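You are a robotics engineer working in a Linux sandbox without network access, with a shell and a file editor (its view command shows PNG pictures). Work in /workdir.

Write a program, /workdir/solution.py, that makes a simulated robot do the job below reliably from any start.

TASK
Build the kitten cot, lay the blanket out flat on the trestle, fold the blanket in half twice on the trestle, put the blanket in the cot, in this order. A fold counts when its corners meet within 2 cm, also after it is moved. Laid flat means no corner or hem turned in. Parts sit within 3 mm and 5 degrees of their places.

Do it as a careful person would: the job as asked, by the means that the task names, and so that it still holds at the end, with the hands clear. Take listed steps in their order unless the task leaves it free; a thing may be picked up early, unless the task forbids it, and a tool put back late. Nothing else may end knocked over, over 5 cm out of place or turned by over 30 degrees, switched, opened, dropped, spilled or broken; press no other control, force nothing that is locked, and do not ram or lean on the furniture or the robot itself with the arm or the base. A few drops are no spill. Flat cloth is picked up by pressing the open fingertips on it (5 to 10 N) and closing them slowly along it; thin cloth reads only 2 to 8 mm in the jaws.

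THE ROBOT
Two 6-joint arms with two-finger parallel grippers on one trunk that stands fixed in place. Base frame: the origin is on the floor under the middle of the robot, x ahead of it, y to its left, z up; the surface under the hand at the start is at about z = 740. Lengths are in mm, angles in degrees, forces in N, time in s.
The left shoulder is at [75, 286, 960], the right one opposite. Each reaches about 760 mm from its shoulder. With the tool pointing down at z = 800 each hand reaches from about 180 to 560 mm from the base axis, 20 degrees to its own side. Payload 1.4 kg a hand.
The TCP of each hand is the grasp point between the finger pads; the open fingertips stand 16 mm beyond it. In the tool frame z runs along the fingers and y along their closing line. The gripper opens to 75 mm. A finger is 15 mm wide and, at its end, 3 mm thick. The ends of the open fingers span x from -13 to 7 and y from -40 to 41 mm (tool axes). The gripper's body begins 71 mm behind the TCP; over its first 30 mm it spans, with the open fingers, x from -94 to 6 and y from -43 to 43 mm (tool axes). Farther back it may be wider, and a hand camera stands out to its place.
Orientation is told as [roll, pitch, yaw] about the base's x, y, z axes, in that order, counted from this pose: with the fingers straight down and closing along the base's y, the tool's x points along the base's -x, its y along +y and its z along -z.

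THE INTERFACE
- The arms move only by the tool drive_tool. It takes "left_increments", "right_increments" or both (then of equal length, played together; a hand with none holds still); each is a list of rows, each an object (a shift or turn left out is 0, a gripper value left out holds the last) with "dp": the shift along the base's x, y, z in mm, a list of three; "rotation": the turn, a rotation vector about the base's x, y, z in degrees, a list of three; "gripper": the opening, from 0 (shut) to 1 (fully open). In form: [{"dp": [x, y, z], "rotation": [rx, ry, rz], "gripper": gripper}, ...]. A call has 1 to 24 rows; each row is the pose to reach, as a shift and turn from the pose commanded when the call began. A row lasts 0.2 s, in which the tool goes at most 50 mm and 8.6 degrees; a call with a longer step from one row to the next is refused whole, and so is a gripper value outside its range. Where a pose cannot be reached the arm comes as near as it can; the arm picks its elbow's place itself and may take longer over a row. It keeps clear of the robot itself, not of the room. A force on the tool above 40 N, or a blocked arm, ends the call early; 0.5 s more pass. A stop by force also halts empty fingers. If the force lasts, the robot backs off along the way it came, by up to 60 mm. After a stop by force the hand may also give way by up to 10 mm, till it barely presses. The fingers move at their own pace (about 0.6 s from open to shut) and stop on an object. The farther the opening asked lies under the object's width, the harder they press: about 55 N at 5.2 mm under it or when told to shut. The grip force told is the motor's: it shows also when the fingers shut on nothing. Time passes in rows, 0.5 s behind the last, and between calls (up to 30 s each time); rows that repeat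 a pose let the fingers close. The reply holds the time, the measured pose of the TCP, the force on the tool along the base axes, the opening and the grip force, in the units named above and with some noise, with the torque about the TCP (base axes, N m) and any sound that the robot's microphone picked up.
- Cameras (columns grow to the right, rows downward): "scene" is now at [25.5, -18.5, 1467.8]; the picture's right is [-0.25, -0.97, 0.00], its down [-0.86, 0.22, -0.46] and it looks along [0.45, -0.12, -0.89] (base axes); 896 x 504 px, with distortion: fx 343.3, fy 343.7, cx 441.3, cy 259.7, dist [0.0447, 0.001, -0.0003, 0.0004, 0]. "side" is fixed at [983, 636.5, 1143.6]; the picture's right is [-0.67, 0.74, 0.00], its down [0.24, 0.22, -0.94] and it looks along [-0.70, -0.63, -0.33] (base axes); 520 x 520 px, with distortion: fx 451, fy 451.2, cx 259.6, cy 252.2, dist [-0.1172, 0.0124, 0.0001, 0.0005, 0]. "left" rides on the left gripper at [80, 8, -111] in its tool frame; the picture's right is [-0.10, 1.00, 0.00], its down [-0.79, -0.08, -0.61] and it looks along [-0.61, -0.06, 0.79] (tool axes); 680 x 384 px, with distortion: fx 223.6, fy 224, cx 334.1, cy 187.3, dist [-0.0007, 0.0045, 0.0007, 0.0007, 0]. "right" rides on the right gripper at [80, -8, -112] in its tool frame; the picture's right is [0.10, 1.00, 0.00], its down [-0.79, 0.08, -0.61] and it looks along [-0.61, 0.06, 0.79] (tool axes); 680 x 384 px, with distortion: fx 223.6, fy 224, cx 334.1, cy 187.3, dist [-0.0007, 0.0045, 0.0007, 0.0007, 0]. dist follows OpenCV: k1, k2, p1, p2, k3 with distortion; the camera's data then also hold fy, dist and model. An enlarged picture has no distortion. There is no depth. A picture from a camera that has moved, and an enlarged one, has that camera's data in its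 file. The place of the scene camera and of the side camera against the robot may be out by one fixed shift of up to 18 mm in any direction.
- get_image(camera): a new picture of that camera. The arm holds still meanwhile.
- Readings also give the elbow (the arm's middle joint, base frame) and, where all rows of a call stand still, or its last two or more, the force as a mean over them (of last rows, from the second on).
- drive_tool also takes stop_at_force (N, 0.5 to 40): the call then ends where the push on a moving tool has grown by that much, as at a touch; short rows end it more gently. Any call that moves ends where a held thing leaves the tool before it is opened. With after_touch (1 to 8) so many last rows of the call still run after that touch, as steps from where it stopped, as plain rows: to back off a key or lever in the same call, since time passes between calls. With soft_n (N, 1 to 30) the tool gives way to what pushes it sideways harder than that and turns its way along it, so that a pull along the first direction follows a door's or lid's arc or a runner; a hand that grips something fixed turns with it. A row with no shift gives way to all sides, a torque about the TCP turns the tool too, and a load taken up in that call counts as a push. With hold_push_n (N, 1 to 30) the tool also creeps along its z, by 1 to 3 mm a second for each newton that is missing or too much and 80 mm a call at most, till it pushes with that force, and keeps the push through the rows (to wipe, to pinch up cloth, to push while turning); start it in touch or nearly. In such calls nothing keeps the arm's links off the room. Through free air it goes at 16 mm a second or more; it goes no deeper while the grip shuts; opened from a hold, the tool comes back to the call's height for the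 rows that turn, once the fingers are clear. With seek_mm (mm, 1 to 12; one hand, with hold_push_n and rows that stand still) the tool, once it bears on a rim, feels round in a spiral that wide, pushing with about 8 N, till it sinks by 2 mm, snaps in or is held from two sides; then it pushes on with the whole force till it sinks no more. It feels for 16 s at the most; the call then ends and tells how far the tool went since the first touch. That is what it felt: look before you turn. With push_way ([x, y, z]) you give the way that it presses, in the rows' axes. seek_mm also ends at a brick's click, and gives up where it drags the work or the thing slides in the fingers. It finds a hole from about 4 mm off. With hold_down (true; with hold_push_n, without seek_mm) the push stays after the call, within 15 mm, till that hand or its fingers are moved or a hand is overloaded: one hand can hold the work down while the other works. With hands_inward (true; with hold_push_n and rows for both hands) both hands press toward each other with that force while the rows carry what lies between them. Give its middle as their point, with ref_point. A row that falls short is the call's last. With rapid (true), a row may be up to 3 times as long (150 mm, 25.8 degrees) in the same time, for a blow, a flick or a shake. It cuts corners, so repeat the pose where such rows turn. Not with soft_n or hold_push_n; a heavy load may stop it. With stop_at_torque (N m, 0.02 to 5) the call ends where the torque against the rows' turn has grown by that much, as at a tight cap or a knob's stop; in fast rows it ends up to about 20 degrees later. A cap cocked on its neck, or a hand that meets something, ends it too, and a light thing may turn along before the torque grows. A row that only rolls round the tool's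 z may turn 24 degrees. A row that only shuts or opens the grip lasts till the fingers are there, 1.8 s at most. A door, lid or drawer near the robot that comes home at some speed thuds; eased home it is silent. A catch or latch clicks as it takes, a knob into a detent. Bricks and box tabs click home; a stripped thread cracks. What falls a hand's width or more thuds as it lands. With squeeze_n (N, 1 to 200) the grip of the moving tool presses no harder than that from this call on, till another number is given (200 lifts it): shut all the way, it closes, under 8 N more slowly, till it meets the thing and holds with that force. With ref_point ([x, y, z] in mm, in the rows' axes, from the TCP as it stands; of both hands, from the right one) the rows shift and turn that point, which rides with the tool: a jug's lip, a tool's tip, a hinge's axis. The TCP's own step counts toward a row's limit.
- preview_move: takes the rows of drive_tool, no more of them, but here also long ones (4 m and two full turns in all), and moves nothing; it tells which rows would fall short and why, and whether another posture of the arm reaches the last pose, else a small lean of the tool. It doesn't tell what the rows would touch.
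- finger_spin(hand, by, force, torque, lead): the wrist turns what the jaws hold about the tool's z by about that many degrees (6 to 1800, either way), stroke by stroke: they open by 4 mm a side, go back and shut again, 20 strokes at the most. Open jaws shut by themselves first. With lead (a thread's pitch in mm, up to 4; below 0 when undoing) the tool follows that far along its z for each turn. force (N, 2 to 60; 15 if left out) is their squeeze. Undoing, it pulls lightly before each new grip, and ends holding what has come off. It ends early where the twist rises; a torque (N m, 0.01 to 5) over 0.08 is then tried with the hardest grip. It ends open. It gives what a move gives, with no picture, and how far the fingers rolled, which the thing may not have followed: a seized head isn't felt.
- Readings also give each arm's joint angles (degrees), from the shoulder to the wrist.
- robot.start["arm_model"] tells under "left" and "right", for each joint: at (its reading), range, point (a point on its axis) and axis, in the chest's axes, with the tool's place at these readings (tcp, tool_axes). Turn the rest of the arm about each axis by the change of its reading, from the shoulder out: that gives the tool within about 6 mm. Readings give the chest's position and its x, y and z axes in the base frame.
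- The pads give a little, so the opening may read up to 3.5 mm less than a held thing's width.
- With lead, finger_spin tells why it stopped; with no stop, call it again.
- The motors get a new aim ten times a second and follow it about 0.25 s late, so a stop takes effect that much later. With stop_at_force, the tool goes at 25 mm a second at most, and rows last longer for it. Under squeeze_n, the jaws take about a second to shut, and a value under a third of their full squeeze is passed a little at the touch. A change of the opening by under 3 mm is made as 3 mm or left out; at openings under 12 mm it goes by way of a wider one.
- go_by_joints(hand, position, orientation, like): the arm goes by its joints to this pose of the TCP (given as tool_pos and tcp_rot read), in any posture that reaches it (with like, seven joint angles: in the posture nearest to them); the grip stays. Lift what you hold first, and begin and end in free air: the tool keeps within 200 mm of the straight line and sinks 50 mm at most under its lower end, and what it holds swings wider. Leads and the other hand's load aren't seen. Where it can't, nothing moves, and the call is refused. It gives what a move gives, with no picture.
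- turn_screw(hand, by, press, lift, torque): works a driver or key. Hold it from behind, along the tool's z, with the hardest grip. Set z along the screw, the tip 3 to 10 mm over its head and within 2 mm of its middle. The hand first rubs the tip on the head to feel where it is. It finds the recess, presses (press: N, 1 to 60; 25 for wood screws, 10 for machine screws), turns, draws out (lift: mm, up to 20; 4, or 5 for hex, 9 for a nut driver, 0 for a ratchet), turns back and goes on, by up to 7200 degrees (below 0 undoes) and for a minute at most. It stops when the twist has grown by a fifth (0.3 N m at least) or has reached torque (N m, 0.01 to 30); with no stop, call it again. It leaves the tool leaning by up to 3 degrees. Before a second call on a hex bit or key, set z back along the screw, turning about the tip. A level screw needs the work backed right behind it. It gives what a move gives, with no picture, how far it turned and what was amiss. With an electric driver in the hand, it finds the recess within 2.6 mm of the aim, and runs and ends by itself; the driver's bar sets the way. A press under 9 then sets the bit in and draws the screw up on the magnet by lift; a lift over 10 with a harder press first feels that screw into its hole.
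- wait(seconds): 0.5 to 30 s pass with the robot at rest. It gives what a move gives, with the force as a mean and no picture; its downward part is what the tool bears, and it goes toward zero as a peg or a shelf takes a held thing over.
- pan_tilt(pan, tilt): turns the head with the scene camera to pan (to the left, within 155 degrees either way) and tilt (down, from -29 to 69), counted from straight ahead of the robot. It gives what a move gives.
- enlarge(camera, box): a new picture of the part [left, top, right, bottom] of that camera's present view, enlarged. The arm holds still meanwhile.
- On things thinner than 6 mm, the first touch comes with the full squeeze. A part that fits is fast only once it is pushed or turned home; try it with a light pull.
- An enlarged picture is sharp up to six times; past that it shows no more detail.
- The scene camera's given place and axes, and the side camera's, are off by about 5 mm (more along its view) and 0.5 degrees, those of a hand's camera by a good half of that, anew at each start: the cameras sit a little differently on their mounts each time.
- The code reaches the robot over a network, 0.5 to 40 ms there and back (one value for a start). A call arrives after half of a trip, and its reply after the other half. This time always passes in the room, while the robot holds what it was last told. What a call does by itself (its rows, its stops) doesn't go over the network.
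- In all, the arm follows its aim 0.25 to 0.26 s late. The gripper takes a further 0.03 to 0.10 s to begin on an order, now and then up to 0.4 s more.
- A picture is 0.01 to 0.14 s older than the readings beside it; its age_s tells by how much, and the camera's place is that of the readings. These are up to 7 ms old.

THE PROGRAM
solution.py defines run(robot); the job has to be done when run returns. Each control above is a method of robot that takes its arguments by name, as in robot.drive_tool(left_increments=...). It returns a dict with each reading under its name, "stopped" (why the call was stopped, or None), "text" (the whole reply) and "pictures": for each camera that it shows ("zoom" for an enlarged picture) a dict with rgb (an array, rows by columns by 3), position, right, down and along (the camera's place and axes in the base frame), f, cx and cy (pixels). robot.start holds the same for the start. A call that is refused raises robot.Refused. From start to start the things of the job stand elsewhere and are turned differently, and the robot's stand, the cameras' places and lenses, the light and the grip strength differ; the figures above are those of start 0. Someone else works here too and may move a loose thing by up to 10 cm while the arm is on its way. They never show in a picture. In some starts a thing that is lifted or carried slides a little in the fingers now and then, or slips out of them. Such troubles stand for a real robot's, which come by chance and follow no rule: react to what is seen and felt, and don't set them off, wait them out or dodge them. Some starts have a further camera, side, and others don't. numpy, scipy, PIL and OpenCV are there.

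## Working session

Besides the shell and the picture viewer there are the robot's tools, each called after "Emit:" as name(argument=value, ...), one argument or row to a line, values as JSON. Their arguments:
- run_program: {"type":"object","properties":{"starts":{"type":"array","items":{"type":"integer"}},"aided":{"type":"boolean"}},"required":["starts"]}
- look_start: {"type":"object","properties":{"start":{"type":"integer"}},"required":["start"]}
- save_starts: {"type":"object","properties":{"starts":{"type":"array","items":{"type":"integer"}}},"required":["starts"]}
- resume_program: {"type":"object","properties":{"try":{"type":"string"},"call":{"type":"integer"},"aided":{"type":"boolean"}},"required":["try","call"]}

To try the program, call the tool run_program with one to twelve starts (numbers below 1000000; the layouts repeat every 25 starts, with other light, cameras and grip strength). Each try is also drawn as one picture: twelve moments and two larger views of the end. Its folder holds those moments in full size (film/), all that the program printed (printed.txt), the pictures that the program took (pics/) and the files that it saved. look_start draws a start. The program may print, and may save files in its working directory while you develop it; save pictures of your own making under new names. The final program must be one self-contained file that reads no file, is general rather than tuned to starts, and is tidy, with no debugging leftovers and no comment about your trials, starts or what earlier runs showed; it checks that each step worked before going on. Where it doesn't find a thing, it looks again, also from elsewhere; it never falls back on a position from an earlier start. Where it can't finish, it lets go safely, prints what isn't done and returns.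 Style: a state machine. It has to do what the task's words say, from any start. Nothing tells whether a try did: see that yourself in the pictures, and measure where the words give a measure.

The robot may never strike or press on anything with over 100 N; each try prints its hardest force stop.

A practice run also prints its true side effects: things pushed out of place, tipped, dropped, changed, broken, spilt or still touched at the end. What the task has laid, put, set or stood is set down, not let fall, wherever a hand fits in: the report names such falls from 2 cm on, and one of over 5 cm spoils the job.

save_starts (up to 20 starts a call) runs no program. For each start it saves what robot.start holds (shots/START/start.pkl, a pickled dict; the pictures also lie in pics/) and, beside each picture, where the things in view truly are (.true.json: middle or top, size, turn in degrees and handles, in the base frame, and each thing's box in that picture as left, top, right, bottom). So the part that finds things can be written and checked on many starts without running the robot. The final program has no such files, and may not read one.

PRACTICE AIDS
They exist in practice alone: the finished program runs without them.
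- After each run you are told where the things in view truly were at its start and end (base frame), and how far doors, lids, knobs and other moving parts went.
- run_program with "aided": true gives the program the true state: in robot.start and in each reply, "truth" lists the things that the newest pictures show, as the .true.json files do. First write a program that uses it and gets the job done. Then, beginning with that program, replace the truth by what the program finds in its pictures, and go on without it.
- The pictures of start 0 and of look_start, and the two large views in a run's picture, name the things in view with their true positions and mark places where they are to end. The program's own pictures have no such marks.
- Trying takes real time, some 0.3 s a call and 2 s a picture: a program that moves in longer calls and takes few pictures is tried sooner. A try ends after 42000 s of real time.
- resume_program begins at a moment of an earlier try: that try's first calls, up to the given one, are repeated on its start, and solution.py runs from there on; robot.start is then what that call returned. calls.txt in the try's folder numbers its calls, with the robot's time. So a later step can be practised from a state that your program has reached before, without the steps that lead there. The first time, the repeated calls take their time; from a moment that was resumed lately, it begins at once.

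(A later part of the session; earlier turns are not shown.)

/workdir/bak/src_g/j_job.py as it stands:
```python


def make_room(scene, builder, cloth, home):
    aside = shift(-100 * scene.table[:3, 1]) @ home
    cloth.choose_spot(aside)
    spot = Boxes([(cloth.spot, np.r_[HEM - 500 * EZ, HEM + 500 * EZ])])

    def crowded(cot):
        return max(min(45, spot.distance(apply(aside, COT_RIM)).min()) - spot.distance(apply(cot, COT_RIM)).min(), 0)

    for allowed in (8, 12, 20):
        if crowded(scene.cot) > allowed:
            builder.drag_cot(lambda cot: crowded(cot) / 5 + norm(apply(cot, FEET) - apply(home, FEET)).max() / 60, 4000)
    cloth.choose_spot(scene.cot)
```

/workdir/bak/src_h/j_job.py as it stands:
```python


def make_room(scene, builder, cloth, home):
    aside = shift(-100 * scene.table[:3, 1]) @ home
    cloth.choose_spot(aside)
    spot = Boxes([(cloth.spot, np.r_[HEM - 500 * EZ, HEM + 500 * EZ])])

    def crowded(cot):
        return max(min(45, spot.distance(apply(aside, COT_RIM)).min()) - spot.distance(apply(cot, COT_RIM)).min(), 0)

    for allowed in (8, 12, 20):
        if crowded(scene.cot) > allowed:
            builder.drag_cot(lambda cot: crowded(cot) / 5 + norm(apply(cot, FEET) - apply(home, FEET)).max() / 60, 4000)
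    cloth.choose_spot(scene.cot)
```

```bash
cd /workdir; wc -l src/*.py; cat src/j_job.py; cat dev/exp.py
```

```text
   204 src/a_base.py
   220 src/b_shapes.py
    81 src/c_room.py
   252 src/d_rig.py
   414 src/e_survey.py
   113 src/f_reach.py
   405 src/g_build.py
   347 src/h_cloth.py
   156 src/i_fold.py
   164 src/j_job.py
  2356 total


# ---------------------------------------------------------------- the job

class State(enum.Enum):
    """The steps of the job in their order, each with the number of times that it may be begun."""

    SURVEY = "find the things", 3
    FETCH_BOARD = "take the boards from the rack", 10
    PASS_BOARD = "pass the boards from hand to hand", 16
    INSERT_BOARD = "slide the boards into the cot's posts", 10
    CHECK_BOARD = "check that the boards are seated", 10
    MAKE_ROOM = "make room for the blanket", 4
    SPREAD = "lay the blanket out flat", 12
    FOLD_ONCE = "fold the blanket in half", 8
    FOLD_TWICE = "fold the blanket in half again", 8
    TUCK_IN = "put the blanket in the cot", 6
    INSPECT = "check how the blanket lies", 40
    WITHDRAW = "take the hands clear", 3
    DONE = "", 0

    def __init__(self, task, attempts):
        self.task, self.attempts = task, attempts


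# How a step needs the blanket to lie: its size, and how far the sides and the corners may be from that.
NEEDS = {State.FOLD_ONCE: ((392, 515), 14, 13), State.FOLD_TWICE: ((200, 525), 30, 30), State.TUCK_IN: ((205, 265), 40, 35)}


class Job:
    """The state machine: each state has a method that does its step, checks it and names the next state."""

    def __init__(self, robot):
        self.rig = Rig(robot)
        self.scene = Scene(self.rig)
        self.builder, self.cloth = Builder(self.rig, self.scene), Cloth(self.rig, self.scene)
        self.spreader, self.folder = Spreader(self.cloth), Folder(self.cloth)
        self.begun, self.setbacks = dict.fromkeys(State, 0), dict.fromkeys(State, 0)
        self.home = self.outline = self.due = None

    def run(self, state=State.SURVEY):
        while self.begun[state] < state.attempts:
            self.begun[state] += 1
            trace("STATE", state.name, job=(self, state))
            try:
                following = getattr(self, state.name.lower())()
                self.setbacks[state], state = 0, following
            except Exception as trouble:
                print("Could not %s: %s." % (state.task, trouble))
                trace("", why(trouble), quiet=True)
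                self.setbacks[state] += 1
                state = self.recover(state)
        if state is not State.DONE:
            self.give_up(state)

    def recover(self, state):
        """Gets the hands into a safe state after a setback, and names the state to go on from."""
        if state in (State.FETCH_BOARD, State.PASS_BOARD, State.INSERT_BOARD, State.MAKE_ROOM):
            self.builder.back_off()
            if state is not State.MAKE_ROOM:
                return State.PASS_BOARD if self.builder.holder else State.CHECK_BOARD if self.builder.placed else State.FETCH_BOARD
        elif state in (State.SPREAD, State.FOLD_ONCE, State.FOLD_TWICE, State.TUCK_IN):
            self.cloth.put_down()
            return State.INSPECT
        return state

    def give_up(self, state):
            if self.builder.holder:
                self.builder.put_back(self.board())
            self.scene.rest(which=2)
        steps = list(State)
        print("Not done: %s." % "; ".join(step.task for step in steps[steps.index(state):-1]))

    def board(self):
        return next(name for name in BOARDS if name not in self.scene.seated)

    def survey(self):
        self.scene.survey()
        self.home = self.scene.cot
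        return State.FETCH_BOARD

    def fetch_board(self):
        scene, name = self.scene, self.board()
        if self.setbacks[State.FETCH_BOARD]:
            scene.rest(which=2)
            scene.find_cot()
            self.rig.look()
            scene.seek_rack([other for other in BOARDS if other not in scene.seated])
        self.builder.bring_within_reach(name)
        self.builder.fetch(name)
        return State.PASS_BOARD

    def pass_board(self):
        if self.builder.can_insert(self.board()):
            return State.INSERT_BOARD
        self.builder.pass_on(self.board())
        return State.PASS_BOARD

    def insert_board(self):
        self.builder.insert(self.board())
        return State.CHECK_BOARD

    def check_board(self):
        self.builder.check_seat(self.board())
        return State.FETCH_BOARD if len(self.scene.seated) < len(BOARDS) else State.MAKE_ROOM

    def make_room(self):
        """Slides the cot aside as far as the flat blanket needs it."""
        scene, cloth = self.scene, self.cloth
        aside = shift(-100 * scene.table[:3, 1]) @ self.home
        scene.find_cot()
        cloth.choose_spot(aside)
        spot = Boxes([(cloth.spot, np.r_[HEM - 500 * EZ, HEM + 500 * EZ])])

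        def crowded(cot):
            return max(min(45, spot.distance(apply(aside, COT_RIM)).min()) - spot.distance(apply(cot, COT_RIM)).min(), 0)

        for allowed in (8, 12, 20):
            if crowded(scene.cot) > allowed and self.setbacks[State.MAKE_ROOM] < 2:
                self.builder.drag_cot(lambda cot: crowded(cot) / 5 + norm(apply(cot, FEET) - apply(self.home, FEET)).max() / 60, 4000)
        cloth.choose_spot(scene.cot)
        return State.INSPECT

    def inspect(self):
        """Goes on to the step that is due if the blanket lies as that step needs it, or else lays it out anew."""
        self.outline, state = self.cloth.look(), self.due
        if state in NEEDS and self.setbacks[state] < 2:
            size, *allowed = NEEDS[state]
            if np.less(misfit(self.outline, self.cloth.way(), size), allowed).all():
                return state
        self.setbacks.update(dict.fromkeys(NEEDS, 0))
        return State.SPREAD

    def corners(self):
        return rectangle(self.outline, self.cloth.way())

    def spread(self):
        self.due = State.FOLD_ONCE
        self.spreader.spread(self.outline, self.setbacks[State.SPREAD] % 3 == 2)
        return State.INSPECT

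    def fold_once(self):
        self.folder.fold_once(self.corners())
        self.due = State.FOLD_TWICE
        return State.INSPECT

    def fold_twice(self):
        self.folder.fold_twice(self.corners())
        self.due = State.TUCK_IN
        return State.INSPECT

    def tuck_in(self):
        self.folder.tuck_in(self.corners())
        return State.WITHDRAW

    def withdraw(self):
        self.scene.rest(which=2)
        return State.DONE


def run(robot):
    Job(robot).run()
from lib import *
import lib
def rel(c,tag):
    SPY[0].get_image(camera='scene') if tag[0]=='!' else None
    C=np.array(SPY[0].T['blanket']['own_corners'],float)[c.ids][[1,0,3,2]]
    log(tag,(C-at_height(C[0],740)).astype(int).tolist(),'max',int(max(norm((a-b)[:2]) for a in C for b in C)),C[0],SPY[0].T['blanket']['lies_open'])
def try_crease(robot,run,call,hands={'left':1,'right':-1},inset=30,depth=55,before=70,step=18,splay=0,see=False,cot=False,drag=30,low=28,edge=1,turn_by=90,last=15,taut=8,**k):
    j,st=again(robot,run,call); P.update(k); c=j.cloth; rig=c.rig; R=j.corners(); ims=[]
    if edge<0: R=np.roll(R,2,0)
    mid=R[2:].mean(0); way=heading(R[:2].mean(0)-mid); L=norm(R[:2].mean(0)-mid); half=norm(R[2]-R[3])/2-inset
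    src=frame(turn(EZ,way),mid); hang=L-depth+20
    if see: PEEK[:]=[see,[]]
    nips={h:Nip(apply(src,(depth,s*half,0)),way-s*splay,before,0,(2,0.5,4),step) for h,s in hands.items()}
    dst=c.scene.cot@frame(turn(EZ,90),(0,-135,COT_FLOOR)) if cot else frame(turn(EZ,way+turn_by),R.mean(0))@shift(-L/2,0,0)
    def row(F,course,**o): return {h:[Station(apply(F,(run,s*(half+taut),up)),heading(F[:3,0])-splay*s*np.clip(1.3-up/100,0,1),last*(up<120),(0.4,0.2,0.3),opening=20,margin=4,sway=-25*s*np.clip(up/100-0.3,0,1),**o) for run,up in course] for h,s in hands.items()}
    def shot(at): ims.append(np.concatenate([side_view(at,230,200,(460,400)),cv2.resize(u8(rig.close_up(at+block((-190,190),(-190,190),[0]),0)),(460,400),interpolation=cv2.INTER_AREA)]))
    try:
        rel(c,'!before')
        lift=row(src,[(depth+20,110),(L*0.6,hang-20),(L*0.7,hang+50)])
        course=[(L+drag,hang+50+90*cot),(L+drag,hang+15)]+[(L+drag-r,u) for r,u in (trailing(hang,s*hang,0.3) for s in (0.05,0.2,0.4,0.6,0.75))]+[(depth,low)]
        lay=row(dst,course)
        c.take(nips,{h:lift[h][2:]+lay[h][1::3] for h in hands}); rel(c,'!pinched')
        c.carry({h:lift[h]+lay[h][:1] for h in hands},pace=0.4); rig.stay(list(hands),bias=rig.sag(list(hands),0.7),rows=4)
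        shot(apply(dst,(L+drag,0,150))); rel(c,'hang')
        c.carry({h:lay[h][1:5] for h in hands},pace=0.4); shot(apply(dst,(L/2,0,60))); rel(c,'half')
        c.carry({h:lay[h][5:] for h in hands},pace=0.4); shot(apply(dst,(L/2,0,30))); rel(c,'laid')
        c.let_go({h:heading(dst[:3,0])+180-splay*s for h,s in hands.items()}); c.scene.rest(which=2); shot(apply(dst,(L/2,0,0))); rel(c,'end')
    finally:
        if see: sheet(PEEK[1],5)
        if ims: sheet(ims,4)
def try_squeeze(robot,run,call,hands={'left':1,'right':-1},d=30,see=False,cot=False,drag=20,low=10,turn_by=-90,taut=10,whole=True,lean=0,hangturn=1,**k):
    j,st=again(robot,run,call); P.update(k); c=j.cloth; rig=c.rig; R=np.roll(j.corners(),2,0); ims=[]
    mid=R[2:].mean(0); way=heading(R[:2].mean(0)-mid); L=norm(R[:2].mean(0)-mid); depth=d*.707; half=norm(R[2]-R[3])/2-depth
    src=frame(turn(EZ,way),mid); hang=L-depth-15
    if see: PEEK[:]=[see,[]]
    nips={h:Nip(R[2 if s>0 else 3]+d*toward(way-45*s),way+45*s,37.5,37.5,(2,0.5,4)) for h,s in hands.items()}
    dst=c.scene.cot@frame(turn(EZ,90),(0,-135,COT_FLOOR)) if cot else frame(turn(EZ,way+turn_by),R.mean(0))@shift(-L/2,0,0)
    def row(F,course,**o): return {h:[Station(apply(F,(run,s*(half-20+taut),up)),heading(F[:3,0])+45*s*(1-hangturn*np.clip(up/100-0.3,0,1)),0,(0.4,0.2,0.3+(up<40)),opening=20,margin=4,sway=-30*s*np.clip(up/100-0.3,0,1),**o) for run,up in course] for h,s in hands.items()}
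    def shot(at): ims.append(np.concatenate([side_view(at,230,200,(460,400)),cv2.resize(u8(rig.close_up(at+block((-190,190),(-190,190),[0]),0)),(460,400),interpolation=cv2.INTER_AREA)]))
    try:
        rel(c,'!before')
        lift=row(src,[(depth+40,110),(L*0.6,hang-20),(L*0.7,hang+50)])
        course=[(L+drag,hang+50+90*cot),(L+drag,hang+15)]+[(L+drag-r,u) for r,u in (trailing(hang,s*hang,0.3) for s in (0.05,0.2,0.4,0.6,0.75))]+[(depth,low)]
        lay=row(dst,course)
        c.take(nips,{h:lift[h][2:]+lay[h][1::3] for h in hands}); rel(c,'!pinched')
        if not whole: return
        c.carry({h:lift[h]+lay[h][:1] for h in hands},pace=0.4); rig.stay(list(hands),bias=rig.sag(list(hands),0.7),rows=4)
        shot(apply(dst,(L+drag,0,150))); rel(c,'hang')
        c.carry({h:lay[h][1:5] for h in hands},pace=0.4); shot(apply(dst,(L/2,0,60))); rel(c,'half')
        c.carry({h:lay[h][5:] for h in hands},pace=0.4); shot(apply(dst,(L/2,0,30))); rel(c,'laid')
        rig.stay(list(hands),{h:(10,75) for h in hands},rows=8); c.flips={}; rel(c,'!open')
        rig.move({h:shift(70*EZ-10*toward(heading(dst[:3,0])-45*s))@rig.goal[h] for h,s in hands.items()},pace=0.4); c.scene.rest(which=2); shot(apply(dst,(L/2,0,0))); rel(c,'end')
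    finally:
        if see: sheet(PEEK[1],5)
        if ims: sheet(ims,4)
def try_one(robot,run,call,h='right',d=30,see=False,drag=10,low=8,turn_by=-90,peel=((60,70),(200,150),(330,230),(350,350)),fr=0.12,sway=50,first=0,pace=0.4,at=(0,-60),**k):
    j,st=again(robot,run,call); P.update(k); c=j.cloth; rig=c.rig; R=j.corners(); ims=[]
    way=heading(R[3]-R[1]); bis=heading(unit(R[[0,2]]-R[1]).sum(0)); hang=norm(R[3]-R[1])-d; off=wrap(bis-way)
    if see: PEEK[:]=[see,[]]
    nip=Nip(R[1]+d*toward(bis),bis+90,37.5,37.5,(2,0.5,4))
    src=frame(turn(EZ,way),nip.point); dst=frame(turn(EZ,way+turn_by),R.mean(0)+(*at,0))@shift(d-164,0,0)
    def row(F,course,sw): return [Station(apply(F,(run,0,up)),heading(F[:3,0])+90+off,0,(0.5,0.3,0.5+(up<40)),opening=20,margin=4,sway=s) for (run,up),s in zip(course,sw)]
    def shot(at): ims.append(np.concatenate([side_view(at,230,200,(460,400)),cv2.resize(u8(rig.close_up(at+block((-190,190),(-190,190),[0]),0)),(460,400),interpolation=cv2.INTER_AREA)])); log('z',rig.goal[h][:3,2])
    try:
        lift=row(src,peel,[sway]*9)
        course=[(hang+drag,hang+50),(hang+drag,hang+10)]+[(hang+drag-r,u) for r,u in (trailing(hang,s*hang,fr) for s in (0.05,0.2,0.4,0.6,0.8))]+[(0,low)]
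        lay=row(dst,course,[sway]*6+[sway/2,0])
        c.take({h:nip},{h:lift[2:]+lay[1::3]})
        c.carry({h:lift[:2]},pace=0.4); shot(apply(src,(150,0,60)))
        c.carry({h:lift[2:]+lay[:1]},pace=0.4); rig.stay([h],bias=rig.sag([h],0.7),rows=4)
        shot(apply(dst,(hang+drag,0,190))); rel(c,'hang')
        c.carry({h:lay[1:6]},pace=pace); shot(apply(dst,(hang/2,0,60))); rel(c,'half')
        c.carry({h:lay[6:]},pace=pace)
        rig.stay([h],{h:(10,60)},rows=6,more=True); c.flips={}
        rig.move({h:shift(70*EZ-20*dst[:3,0])@rig.goal[h]},pace=0.4); c.scene.rest(which=2); shot(apply(dst,(hang/2,0,0))); rel(c,'end')
    finally:
        if see: sheet(PEEK[1],5)
        if ims: sheet(ims,4)
```

```bash
cd /workdir; cat src/i_fold.py
```

```text
# ---------------------------------------------------------------- folding

Q = dict(lead=11, grip=24, inset=16, splay=45, nod=30, step=20, wall=85, side=38, low=26, edge=1, aside=32, out=5, held=50, last=15, sway=1, open=-15, wide=70, press=5, drag=20)


def rectangle(outline, way):
    """Where the four sides of an outline meet, counter-clockwise from the near right as seen along a heading."""
    points = outline.points[:, :2]
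    box = cv2.boxPoints(cv2.minAreaRect(points.astype(np.float32))).astype(float)
    box = np.array([box[np.argmax(unit(box - box.mean(0)) @ toward(way + angle)[:2])] for angle in (-135, -45, 45, 135)])

    def side(start, end, across):
        run, inset = (points - start) @ unit(end - start), (points - start) @ unit(across - start)
        near = points[(inset < 50) & (run > 35) & (run < 120)]
        if len(near) < 10:
            raise Trouble("the blanket doesn't lie as a rectangle")
        x, y, *point = cv2.fitLine(near.astype(np.float32), cv2.DIST_HUBER, 0, 0.01, 0.01).ravel()
        return -y, x, np.dot((-y, x), point)

    lines = np.array([(side(corner, before, after), side(corner, after, before))
                      for before, corner, after in zip(np.roll(box, 1, 0), box, np.roll(box, -1, 0))])
    return np.array([at_height(np.linalg.solve(pair[:, :2], pair[:, 2]), TABLE_Z) for pair in lines])


def misfit(outline, way, size):
    """By how many mm an outline's sides miss a size, and by how many it strays from sharp corners and fair sides."""
    if abs(outline.area / np.prod(size) - 1) < 0.2:
        with contextlib.suppress(Trouble):
            corners = rectangle(outline, way)
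            sides = np.roll(corners, -1, 0) - corners
            dents = np.abs(np.cross(unit(sides), outline.points[:, None] - corners)[..., 2]).min(1)
            gaps = norm((outline.points[:, None] - corners)[..., :2]).min(0)
            trace("misfit", norm(sides), dents.max(), gaps)
            return np.abs(norm(sides) - np.tile(size, 2)).max(), max(dents.max() / 2, gaps.max())
    return np.inf, np.inf


class Fold:
    """The way of the hands that bring one edge of the lying blanket over onto the opposite one.

    corners run counter-clockwise from the right end of the edge that is lifted, as seen along the fold;
    sides tells for each hand whether it takes the left end (1) or the right one (-1).
    """

    def __init__(self, corners, sides, layers, drag):
        self.sides, self.layers, self.grip = sides, layers, Q["grip"] + 3 * layers
        start, end = corners[[0, 3]].mean(0), corners[[1, 2]].mean(0)
        self.way, self.length = heading(end - start), norm(end - start)
        self.ends = {hand: corners[(3 + side) // 2] - drag * toward(self.way) for hand, side in sides.items()}
        self.nips = {hand: corner_nip(corners[(3 + 3 * side) // 2], self.way - 45 * side, layers).facing(self.way)
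                     for hand, side in sides.items()}
        lying, free, half = self.length / 2 + 25, self.length - self.grip, norm(corners[3] - corners[0]) / 2 - 17
        line = self.length - drag - lying
        high = np.interp(lying, *trailing(free, np.linspace(0, free - 1, 50)))
        course = [(12 + line / 4, 0.4 * high), (0.6 * line, 0.75 * high), (line, high), (line + 10, free - lying + 35)]
        self.lift = {hand: [self.station(start, (run, side * half, up), side, 0, give=30) for run, up in course]
                     for hand, side in sides.items()}
        for row in self.lift.values():
            row[-1].shown = np.array(list(self.ends.values()))

    def station(self, origin, offset, side, share, **options):
        """The fingers turn from the hanging cloth to the lying one as the share of it that lies grows."""
        return Station(origin + turn(EZ, self.way) @ offset, self.way + Q["splay"] * side * share, -Q["nod"] * share,
                       np.array([0.4, 0.15, 0.25]) + 0.5 * (share == 1), sway=-25 * side * (1 - share), **options)

    def descent(self):
        free = self.length / 2 - self.grip
        course = [(*trailing(free, share * free, 0.25), share) for share in (0, 0.15, 0.4, 0.65)] + [(free, 11, 1)]
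        return {hand: [self.station(self.ends[hand], (run - self.length / 2, -side * Q["inset"], up + 6 * self.layers), side, share,
                                    opening=20, margin=4, give=0) for run, up, share in course] for hand, side in self.sides.items()}

    def course(self):
        return {hand: self.lift[hand][2:] + row[2::2] for hand, row in self.descent().items()}


class Folder:
    """Folds the flat blanket twice and lays it in the cot."""

    def __init__(self, cloth):
        self.cloth, self.rig, self.scene = cloth, cloth.rig, cloth.scene

    def fold(self, folds, lead):
        """Makes the easiest of some folds; lead tells how far the corners are to land from those that are seen."""
        cloth, rig = self.cloth, self.rig
        fold = min(folds, key=lambda fold: cloth.effort(fold.nips, fold.course())) if folds[1:] else folds[0]
        trace("fold", fold.sides, fold.ends)
        cloth.take(fold.nips, fold.course())
        cloth.carry(fold.lift, pace=0.4)
        tips = [t for t in cloth.look().tips() if t.score > 0.02]
        moves = {}
        for hand, side in fold.sides.items():
            seen = [at_height(t.point - fold.ends[hand], 0) for t in tips if abs(wrap(t.inward - fold.way + 135 * side)) < 25]
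            if seen and min(map(norm, seen)) < 70:
                moves[hand] = min(seen, key=norm)
        trace("moves", moves)
        if not moves:
            raise Trouble("the corners that are to be met are not in sight")
        for hand in HANDS:
            fold.ends[hand] += moves[hand if hand in moves else OTHER[hand]] + turn(EZ, fold.way) @ lead
        paths = cloth.plan(fold.descent(), cloth.flips)[0]
        for part in (slice(0, 1), slice(1, 3), slice(3, 5)):
            rig.move({hand: path[part] for hand, path in paths.items()}, pace=0.35, bias=rig.sag(HANDS, 0.6))
            trace("stage", stage=(cloth, fold))
        rig.settle(HANDS, 4, 1)
        trace("stage", stage=(cloth, fold))
        cloth.let_go({hand: fold.way + 45 * side for hand, side in fold.sides.items()})

    def fold_once(self, corners):
        """Folds the near half onto the far one, which it first draws as near as it may lie."""
        crease, back = (corners[[0, 3]] + corners[[1, 2]]) / 2, unit(corners[0] - corners[1])
        drag = max(drag for drag in range(0, 221, 5) if not drag or (self.scene.on_table(crease + drag * back, 35).all()
                                                                     and (crease + drag * back)[:, 0].min() > 255))
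        self.fold([Fold(corners, {"left": 1, "right": -1}, 1, drag)], (0, -Q["lead"], 0))

    def fold_twice(self, corners):
        drag = np.clip(-90 - corners[1, 1], 30, LONG / 2 - 15)
        self.fold([Fold(np.roll(corners, 1, 0), {"left": side, "right": -side}, 2, drag) for side in (1, -1)], (0, 0, 0))

    def tuck_in(self, corners, hand="right"):
        """Carries the folded blanket by its four corners, and lays it along the cot's diagonal."""
        cloth, rig, cot = self.cloth, self.rig, self.scene.cot
        stack, way = corners[1], heading(corners[3] - corners[1])
        along, across = unit(corners[[0, 2]] - stack)
        nip = Nip(stack + Q["aside"] * along + (72 - Q["out"]) * across, heading(across), 74, 0, (3, 1.5, 4), Q["step"])
        slant, closing = np.degrees(np.arctan2(SHORT, LONG)), heading(cot[:3, 1])
        end = apply(cot, (136 - Q["side"] - Q["aside"], -167 + Q["wall"], COT_FLOOR))
        hanging = DIAGONAL / 2 - 35
        lift = [Station(nip.point + run * toward(way) + up * EZ, way - slant * (up < 200), sway=-Q["sway"] * slant * min(up / 200, 1))
                for run, up in ((30, 150), (170, hanging + 40), (170, hanging + 130))]
        course = [(40, hanging + 105), (0, hanging + 25)] + [trailing(hanging, share * hanging) for share in (0.04, 0.2, 0.4, 0.6, 0.75)]
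        lay = [Station(end + (hanging + Q["drag"] - run) * toward(closing + slant) + up * EZ, closing + slant * np.clip(up / 100 - 0.3, 0, 1),
                       Q["last"] * (up < 150), (0.5, 0.3, 0.3), opening=20, margin=4, sway=-Q["sway"] * slant * np.clip(up / 100 - 0.3, 0, 1))
               for run, up in course + [(hanging + Q["drag"], Q["low"])]]
        cloth.take({hand: nip}, {hand: lift[1:] + lay[1::3]})
        cloth.carry({hand: lift + lay[:2]}, pace=0.4)
        rig.stay([hand], bias=rig.sag([hand], 0.7), rows=4)
        trace("lift", img=film(cloth))
        cloth.carry({hand: lay[2:]}, pace=0.4)
        self.unpinch(hand, end, closing)

    def unpinch(self, hand, point, closing):
        """Presses the held layers down at a point and lets their ends unroll while the inner finger keeps them there."""
        cloth, rig = self.cloth, self.rig
        path = cloth.plan({hand: [Station(point + up * EZ, closing, nod, (1, 1, 2), pinching(nod), opening, 1, opening / 2, 0)
                                  for up, nod, opening in ((8, Q["last"], 10), (8, Q["open"], Q["wide"]), (70, Q["open"], Q["wide"]), (130, 0, 60))]},
                          cloth.flips)[0][hand]
        free = rig.sag([hand])
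        rig.move({hand: path[0]}, bias=free, more=True)
        rig.stay([hand], bias={hand: free[hand] + rig.lean(hand, -Q["press"] * EZ)}, rows=2)
        trace("laid", tip(rig.pose(hand)), tip(rig.goal[hand]), hands=["right"])
        cloth.flips = {}
        rig.move({hand: path[1]}, {hand: (10, Q["wide"])}, rows=8)
        trace("laid", tip(rig.pose(hand)), tip(rig.goal[hand]), hands=["right"])
        rig.move({hand: path[2:]}, bias=free, pace=0.4)
```

```bash
cd /workdir; cat src/h_cloth.py
```

```text
# ---------------------------------------------------------------- handling the blanket

LONG, SHORT = 520.0, 380.0
DIAGONAL = np.hypot(LONG, SHORT)
HEM = np.r_[block((-SHORT / 2, SHORT / 2), np.linspace(-LONG / 2, LONG / 2, 19), [0]),
            block(np.linspace(-SHORT / 2, SHORT / 2, 14), (-LONG / 2, -LONG / 3, LONG / 3, LONG / 2), [0])]
P = dict(depth=50, step=8, floor=10, press=8, wipe=0, tension=12)


def trailing(length, laid, friction=0.3):
    """How far beyond a cloth's free end, and how high, it is held so that a part of it lies taut."""
    pull, hanging = friction * laid + 1e-3, length - laid
    return laid + pull * np.arcsinh(hanging / pull), np.hypot(hanging, pull) - pull


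class Nip:
    """Where the fingers are to meet on the cloth, and from how far before and beyond that point along a heading.

    The finger beyond stands higher by a step, on the layers that the finger before is to scoop off the trestle.
    """

    def __init__(self, point, closing, before, beyond=0.0, care=(1, 0.7, 4), step=0.0, level=TABLE_Z):
        self.point, self.closing, self.care, self.step = at_height(point, level), closing, care, step
        self.opening, self.back, self.up = before + beyond, (before - beyond) / 2, 2 + 0.8 * step * before / (before + beyond)

    def facing(self, way):
        """Counts the closing line from that end which is nearer to a heading, so that the cloth isn't twisted."""
        if abs(wrap(self.closing - way)) > 90:
            self.closing, self.back, self.step = self.closing + 180, -self.back, -self.step
        return self

    def nod(self, opening):
        return np.degrees(np.arcsin(self.step / max(opening, abs(self.step) + P["floor"])))

    def stations(self):
        """Above the cloth, open on it, and shut."""
        first, last = self.nod(self.opening), self.nod(0)
        return [Station(self.point + 85 * EZ, self.closing, first, (0.4, 0.2, 0.4), FREE, self.opening, 6, self.back, drop=60),
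                Station(self.point + self.up * EZ, self.closing, first, self.care, pinching(first), self.opening, 4, self.back, 0),
                Station(self.point + self.up * EZ, self.closing, last, self.care, pinching(last), 20, 2, self.back / 2, 0)]

    def shutting(self, start, end, share):
        """The hand's pose, between the open and the shut one, when the jaws have gone a share of their way."""
        first, now, last = (self.nod(opening * self.opening) for opening in (1, 1 - share, 0))
        pose, follow = (blend(start, end, (now - first) / (last - first)), (1.1, 1.1, 0.5)) if self.step else (start, 0.5)
        return shift(tip(start) + (self.point - tip(start)) * follow * share - tip(pose)) @ pose


def corner_nip(point, inward, layers=1):
    depth, step = {1: (44, 0), 2: (P["depth"], P["step"])}[layers]
    return Nip(point + depth * toward(inward), inward, depth + 14, step=step)


def approaches(nips, later):
    return {hand: nip.stations() + (later[hand] if later else []) for hand, nip in nips.items()}


class Cloth:
    """Pinches, carries and lays the blanket."""

    def __init__(self, rig, scene):
        self.rig, self.scene = rig, scene
        self.flips, self.spot, self.run_up = {}, None, 0.0

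    def at(self, away, left, up=0.0):
        return apply(self.spot, (away, left, up))

    def local(self, points):
        return apply(inverse(self.spot), points)

    def way(self, degrees=0.0):
        return heading(self.spot[:3, 0]) + degrees

    def choose_spot(self, cot):
        """Picks the place for the flat blanket: clear of the edges and of the things, in sight and near."""
        scene, eye = self.scene, self.rig.view.eye
        spots = scene.table @ np.concatenate([frame(turn(EZ, yaw), block(np.arange(-190, -60, 6), np.arange(-130, 150, 8), [0]))
                                              for yaw in range(-12, 13, 3)])
        points = apply(spots, HEM)
        edges = (scene.table_size / 2 + 5 - np.abs(apply(inverse(scene.table), points)[..., :2])).min(-1)
        over_beam = eye + (points - eye) * (eye[2] - 899) / (eye[2] - TABLE_Z)
        room = np.minimum.reduce([edges, scene.room(points, cot), BODY.distance(over_beam - 30 * EZ) + 5]).min(1)
        scores = np.minimum(room, 22 + room / 4) - 0.15 * norm(spots[:, :2, 3] - (250, 0))
        self.spot = spots[np.argmax(scores)]
        self.run_up = max(far for far in range(0, 51, 5)
                          if not far or scene.room(apply(self.spot, HEM[HEM[:, 0] > 150] + far * EX), cot).min() > 3)
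        trace("spot", self.spot[:3, 3], self.way(), room[np.argmax(scores)], self.run_up)

    def look(self):
        region = apply(self.spot, HEM * (1.1, 1.1, 1))
        self.scene.expect_blanket(region)
        self.scene.step_aside([hand for hand in HANDS if hand not in self.flips], region)
        outline = self.scene.find_blanket()
        trace("blanket", outline.area / LONG / SHORT, outline=outline)
        return outline

    def plan(self, stations, flips=None):
        cost, paths, flips = plan_paths(self.rig, stations, self.scene.boxes("table", "blanket"), flips,
                                        any(hand not in stations for hand in self.flips))
        if not np.isfinite(cost):
            raise Trouble("the blanket is out of reach")
        for hand in paths:
            if OTHER[hand] not in {**paths, **self.flips}:
                self.scene.make_way(hand, paths[hand])
        return paths, flips

    def effort(self, nips, later=None):
        return plan_paths(self.rig, approaches(nips, later), self.scene.boxes("table", "blanket"), None,
                          any(hand not in nips for hand in self.flips))[0]

    def take(self, nips, later):
        for _ in range(2):
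            if self.pinch({hand: nip for hand, nip in nips.items() if hand not in self.flips}, None if self.flips else later):
                return
        raise Trouble("the fingers got no hold of the blanket")

    def pinch(self, nips, later=None):
        """Presses the open fingertips on the cloth, closes them slowly and lifts; later are stations to go on to."""
        rig = self.rig
        paths, flips = self.plan(approaches(nips, later))
        downs = {hand: path[1] for hand, path in paths.items()}
        rig.travel({hand: path[0] for hand, path in paths.items()}, self.scene.boxes(),
                   {hand: nip.opening for hand, nip in nips.items()}, more=True)
        rig.move({hand: shift(22 * EZ) @ pose for hand, pose in downs.items()})
        rig.move(downs, bias=rig.sag(nips), more=True)
        free = {hand: rig.bias[hand] for hand in nips}

        def pressing():
            return {hand: free[hand] + rig.lean(hand, -P["press"] * EZ) for hand in nips}

        rig.stay(nips, bias=pressing(), rows=2)
        trace("pressed", [(tip(rig.pose(h)) - tip(rig.goal[h]), rig.goal[h][:3, 2]) for h in nips], peek=(self, nips))
        with contextlib.suppress(Stopped):
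            for shares in itertools.pairwise(np.linspace(0, 1, 5)):
                rig.move({hand: nip.shutting(*paths[hand][1:3], shares[1]) for hand, nip in nips.items()},
                         {hand: nip.opening * np.subtract(1, shares) for hand, nip in nips.items()},
                         bias=pressing(), rows=2, more=shares[1] < 1)
                trace("closing", peek=(self, nips), quiet=not PEEK)
        with contextlib.suppress(Stopped):
            if any(rig.opening[hand] for hand in nips):
                rig.stay(nips, dict.fromkeys(nips, 0))
        with contextlib.suppress(Stopped):
            rig.move({hand: shift(45 * EZ) @ rig.goal[hand] for hand in nips}, bias=free, pace=0.5)
        trace("pinched", [(h[0], rig.gap(h), (tip(rig.pose(h)) - nips[h].point).astype(int)) for h in nips], grips=(rig, nips))
        self.flips.update({hand: flips[hand] for hand in nips if 0.8 < rig.gap(hand) < 35 and not rig.opening[hand]})
        return all(hand in self.flips for hand in nips)

    def carry(self, stations, **options):
        self.rig.move(self.plan(stations, self.flips)[0], **options)
        if not options.get("more") and any(self.rig.gap(hand) < 0.8 for hand in stations):
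            raise Trouble("the blanket slipped out")

    def line(self, course, **options):
        """Stations for both hands from rows of (away, span, up)."""
        return {hand: [Station(self.at(away, SIDE[hand] * span / 2, up), self.way(), **options)
                       for away, span, up in course] for hand in HANDS}

    def span(self):
        return norm(tip(self.rig.pose("left")) - tip(self.rig.pose("right")))

    def stretch(self):
        """Lifts the blanket and parts the hands until it is taut between them; gives their distance."""
        rig = self.rig
        self.carry(self.line([(60, max(self.span(), 350), 420)]), pace=0.6)
        while True:
            across = tip(rig.goal["left"]) - tip(rig.goal["right"])
            if norm(across) > min(self.span() + 22, DIAGONAL):
                trace("taut", norm(across), self.span())
                return self.span()
            rig.move({hand: shift(20 * SIDE[hand] * unit(across)) @ rig.goal[hand] for hand in HANDS})

    def lay(self, hem, span, hanging):
        """Lands the hanging cloth's end so far away, and draws the hands back and down to the near side of its place."""
        near = 14 - SHORT / 2
        course = [(0, hanging + 15)] + [trailing(hanging, share * hanging, 0.12) for share in (0.05, 0.2, 0.4, 0.6, 0.75)]
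        course = [(hem - back, up) for back, up in course if hem - back > near]
        course += [(max(hem - hanging - 60, near), 10)] * int(hem - near > hanging - 30)
        paths = self.plan({hand: [Station(self.at(away, side * span / 2, up), self.way(-30 * side * (up < 100)), 15 * (up < 100),
                                          (0.3, 0.3, 0.3), opening=20, margin=12 if up > 100 else 4)
                                  for away, up in course] for hand, side in SIDE.items()}, self.flips)[0]
        self.rig.move({hand: path[0] for hand, path in paths.items()}, pace=0.3)
        self.rig.stay(paths, bias=self.rig.sag(paths, 0.7), rows=4, more=True)
        self.rig.move({hand: path[1:] for hand, path in paths.items()}, pace=0.45)
        trace("laid", [tip(self.rig.pose(h)).astype(int) for h in HANDS], hem, [self.local(tip(p[0])).astype(int) for p in paths.values()])

    def let_go(self, outward):
        """Opens hands and strokes the cloth out with them, each toward a heading."""
        rig, stations = self.rig, {}
        flips = {hand: self.flips[hand] for hand in outward}
        for hand, way in outward.items():
            closing, point = heading(rig.goal[hand][:3, 1]) + 180 * flips[hand], tip(rig.goal[hand])
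            stations[hand] = [Station(point + out * toward(way) + up * EZ, closing, care=(0.4, 0.15, 0.15), opening=30, margin=2)
                              for out, up in ((15 + P["wipe"], 0), (15 + P["wipe"], 45), (10, 110))]
        paths = self.plan(stations, flips)[0]
        rig.move({hand: shift(10 * toward(way)) @ rig.goal[hand] for hand, way in outward.items()},
                 dict.fromkeys(outward, 30), rows=4, more=True)
        self.flips = {hand: flip for hand, flip in self.flips.items() if hand not in outward}
        rig.move(paths, pace=0.5)

    def put_down(self):
        """Lowers what the hands still hold of the blanket onto the trestle, and takes them off it."""
        rig = self.rig
        self.flips = {hand: flip for hand, flip in self.flips.items() if 0.8 < rig.gap(hand) < 20}
        with contextlib.suppress(Trouble):
            if self.flips:
                height = max(tip(rig.goal[hand])[2] for hand in self.flips) - TABLE_Z
                stations = self.line([(20, 260, max(height, 150)), (-90, 260, 40)])
                self.carry({hand: stations[hand] for hand in self.flips}, pace=0.5, more=True)
                self.let_go({hand: self.way(90 * SIDE[hand]) for hand in self.flips})
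        self.flips = {}
        for hand in HANDS:
            with contextlib.suppress(Trouble):
                rig.stay([hand], {hand: 40}, rows=3, more=True)
                rig.move({hand: shift(max(TABLE_Z + 90 - tip(rig.goal[hand])[2], 0) * EZ) @ rig.goal[hand]}, bias=unbiased([hand]))

    def nips(self, tips):
        return {hand: corner_nip(t.point, t.inward).facing(self.way()) for hand, t in tips.items()}

    def within_reach(self, choices):
        """The first of some choices of tips, by hand, that can be pinched; None if none can."""
        return next((tips for tips in choices if self.scene.room([t.point for t in tips.values()]).min() > 0
                     and self.effort(self.nips(tips)) < 25), None)

    def grab(self, tips, stirred=False):
        """Pinches up a tip of the outline with each hand named; where the cloth was stirred it looks for that tip anew."""
        for attempt in range(3):
            if attempt or stirred:
                seen = self.look().tips()
                tips = {hand: min(seen, key=lambda t: norm(t.point - old.point) - 40 * t.score)
                        for hand, old in tips.items() if hand not in self.flips}
            if self.pinch(self.nips(tips), None if self.flips else self.line([(100, LONG, 400)])):
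                return
        raise Trouble("the fingers got no hold of the blanket")


class Spreader:
    """Lays the blanket out flat."""

    def __init__(self, cloth):
        self.cloth, self.rig, self.scene = cloth, cloth.rig, cloth.scene
        self.rng, self.shortfall = np.random.default_rng(0), 15.0

    def trail(self, hand, length):
        """Hangs the blanket from one hand and draws it aside, so that a corner that hangs so low lies in the open."""
        cloth, side = self.cloth, SIDE[hand]
        points = [at_height((tip(self.rig.goal[hand]) + cloth.at(-50, -150 * side)) / 2, TABLE_Z + 300)]
        points += [cloth.at(away, side * (aside * length - 145), up * length) for away, aside, up in
                   ((-80, 0, 0.83), (-80, 0, 1.06), (-70, 0.01, 1), (0, 0.41, 0.6), (30, 0.69, 0.59))]
        path = cloth.plan({hand: [Station(point, cloth.way(), care=(0.1, 0.15, 0.15)) for point in points]}, cloth.flips)[0][hand]
        self.rig.move({hand: path[:3]}, pace=0.6)
        self.rig.move({hand: path[3:]}, pace=0.4)

    def take_anywhere(self, outline):
        """Pinches the blanket wherever it can be had, also in the cot; gives the hand that holds it."""
        cloth, scene, rim = self.cloth, self.scene, outline.points[:, :2].astype(np.float32)
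        points = [point for point in self.rng.uniform(outline.points.min(0), outline.points.max(0), (300, 3))
                  if cv2.pointPolygonTest(rim, point[:2], True) > 22]
        points = np.array(points)[np.argsort(-np.minimum(scene.room(points), 45), kind="stable")]
        in_cot = outline.picture.on_level(outline.picture.pixels(points), TABLE_Z + COT_FLOOR + 3)
        points = np.r_[points[scene.room(points) > 30][:12], in_cot[scene.room(in_cot) < -55][:12]]
        for point in points:
            hand = min(HANDS, key=lambda hand: norm(point - ARM_BASE[hand]))
            nips = {hand: Nip(point, cloth.way(), 28, 28, care=(0.1, 0.7, 4), level=point[2] - 2)}
            if cloth.effort(nips) < 10 and cloth.pinch(nips):
                return hand
        raise Trouble("the fingers got no hold of the blanket")

    def take_by_the_tail(self, outline, anywhere):
        """Takes the blanket up with one hand, and its lowest corner with the other, which it names."""
        cloth = self.cloth
        tips = sorted(outline.tips(), key=lambda t: -norm(t.point - outline.points.mean(0)) - 200 * (t.score > 0.6)
                      - 3 * min(t.point[0] - 225, 0))
        first = not anywhere and cloth.within_reach({hand: t} for t in tips for hand in HANDS[::1 if cloth.local(t.point)[1] > 100 else -1])
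        if first:
            cloth.grab(first)
        hand = min(first) if first else self.take_anywhere(outline)
        for length in (630, 420)[::1 if first else -1]:
            self.trail(hand, length)
            with contextlib.suppress(Unseen):
                tips = sorted(cloth.look().tips(), key=lambda t: -t.point @ toward(cloth.way(-100 * SIDE[hand])) - 80 * t.score)
                tail = cloth.within_reach({OTHER[hand]: t} for t in tips[:3])
                if tail:
                    cloth.grab(tail)
                    return OTHER[hand]
        raise Trouble("no corner of the blanket is within reach")

    def long_edges(self, tips):
        """The pairs of tips, by hand, that look like the ends of a long edge, the best first."""
        pairs = [(a, b) for a, b in itertools.permutations(tips, 2) if min(a.score, b.score) > 0.15
                 and LONG - 70 < norm(a.point - b.point) < LONG + 25 and (a.point - b.point) @ self.cloth.spot[:3, 1] > 300]
        pairs.sort(key=lambda pair: -sum(t.score + self.cloth.local(t.point)[0] / 400 for t in pair))
        return [dict(zip(HANDS, pair)) for pair in pairs]

    def trade(self, outline, tips, surer, doubt):
        """Gives up a hold for the free corner from which a long hem runs to the other hand; names the surer hand.

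        doubt tells how much it counts against a trade that it gives up the hold that is more surely on a corner.
        """
        cloth, holds = self.cloth, {hand: tip(self.rig.pose(hand)) for hand in HANDS}
        high = holds[surer][2] > TABLE_Z + 60

        def merit(hand, corner):
            hold = holds[OTHER[hand]]
            return (4 * max(outline.hem(corner.point, hold), high) + 1.5 * min(corner.score / 0.4, 1)
                    - min(abs(norm(corner.point - hold) + 45 - LONG) / 100, 1.2) - doubt * (hand == surer))

        choices = sorted(itertools.product(HANDS, tips), key=lambda choice: -merit(*choice))
        choice = cloth.within_reach({hand: corner} for hand, corner in choices[:4])
        if not choice:
            raise Trouble("no corner of the blanket is within reach")
        (hand, corner), = choice.items()
        trace("trade", hand, corner.point, corner.score, merit(hand, corner))
        cloth.let_go({hand: cloth.way(135 * SIDE[hand])})
        cloth.grab(choice, high)
        return hand if corner.score > 0.25 else OTHER[hand]

    def lay_out(self, surer):
        """Lays the blanket down from both hands until they hold a long edge and it lies taut before them."""
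        cloth, misses = self.cloth, 0
        for _ in range(7):
            span = cloth.stretch()
            hanging = np.interp(span, (400, 440, 520, 620), (500, 352, 391, 320))
            beyond = cloth.run_up + self.shortfall if 440 < span < 520 else min(450 - cloth.spot[0, 3], cloth.run_up)
            cloth.lay(SHORT / 2 + beyond, min(span + P["tension"], LONG + 20), hanging)
            outline, near = cloth.look(), cloth.local(tip(self.rig.goal["left"]))[0]
            tips = [t for t in outline.tips() if cloth.local(t.point)[0] > near + 150]
            if span < 440 or outline.area < 0.6 * LONG * SHORT or misses > 1 and not self.long_edges(tips):
                surer, misses = self.trade(outline, tips, surer, 0.1 if span > 590 else 1.5), 0
                continue
            away, left, _ = cloth.local(outline.points).T
            slack = near + hanging - away[np.abs(left) < 40].max()
            trace("slack", slack, self.shortfall, len(self.long_edges(tips)))
            if self.long_edges(tips):
                if slack < 12 or misses > 1:
                    return cloth.let_go({hand: cloth.way(135 * SIDE[hand]) for hand in HANDS})
                self.shortfall = min(self.shortfall + slack, 55)
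            misses += 1
        raise Trouble("no long edge of the blanket was found")

    def spread(self, outline, afresh):
        """One round of laying the blanket out; afresh, it makes no use of how the blanket lies."""
        edge = not afresh and self.cloth.within_reach(self.long_edges(outline.tips()))
        if edge:
            self.cloth.grab(edge)
        self.lay_out("left" if edge else self.take_by_the_tail(outline, afresh))
```

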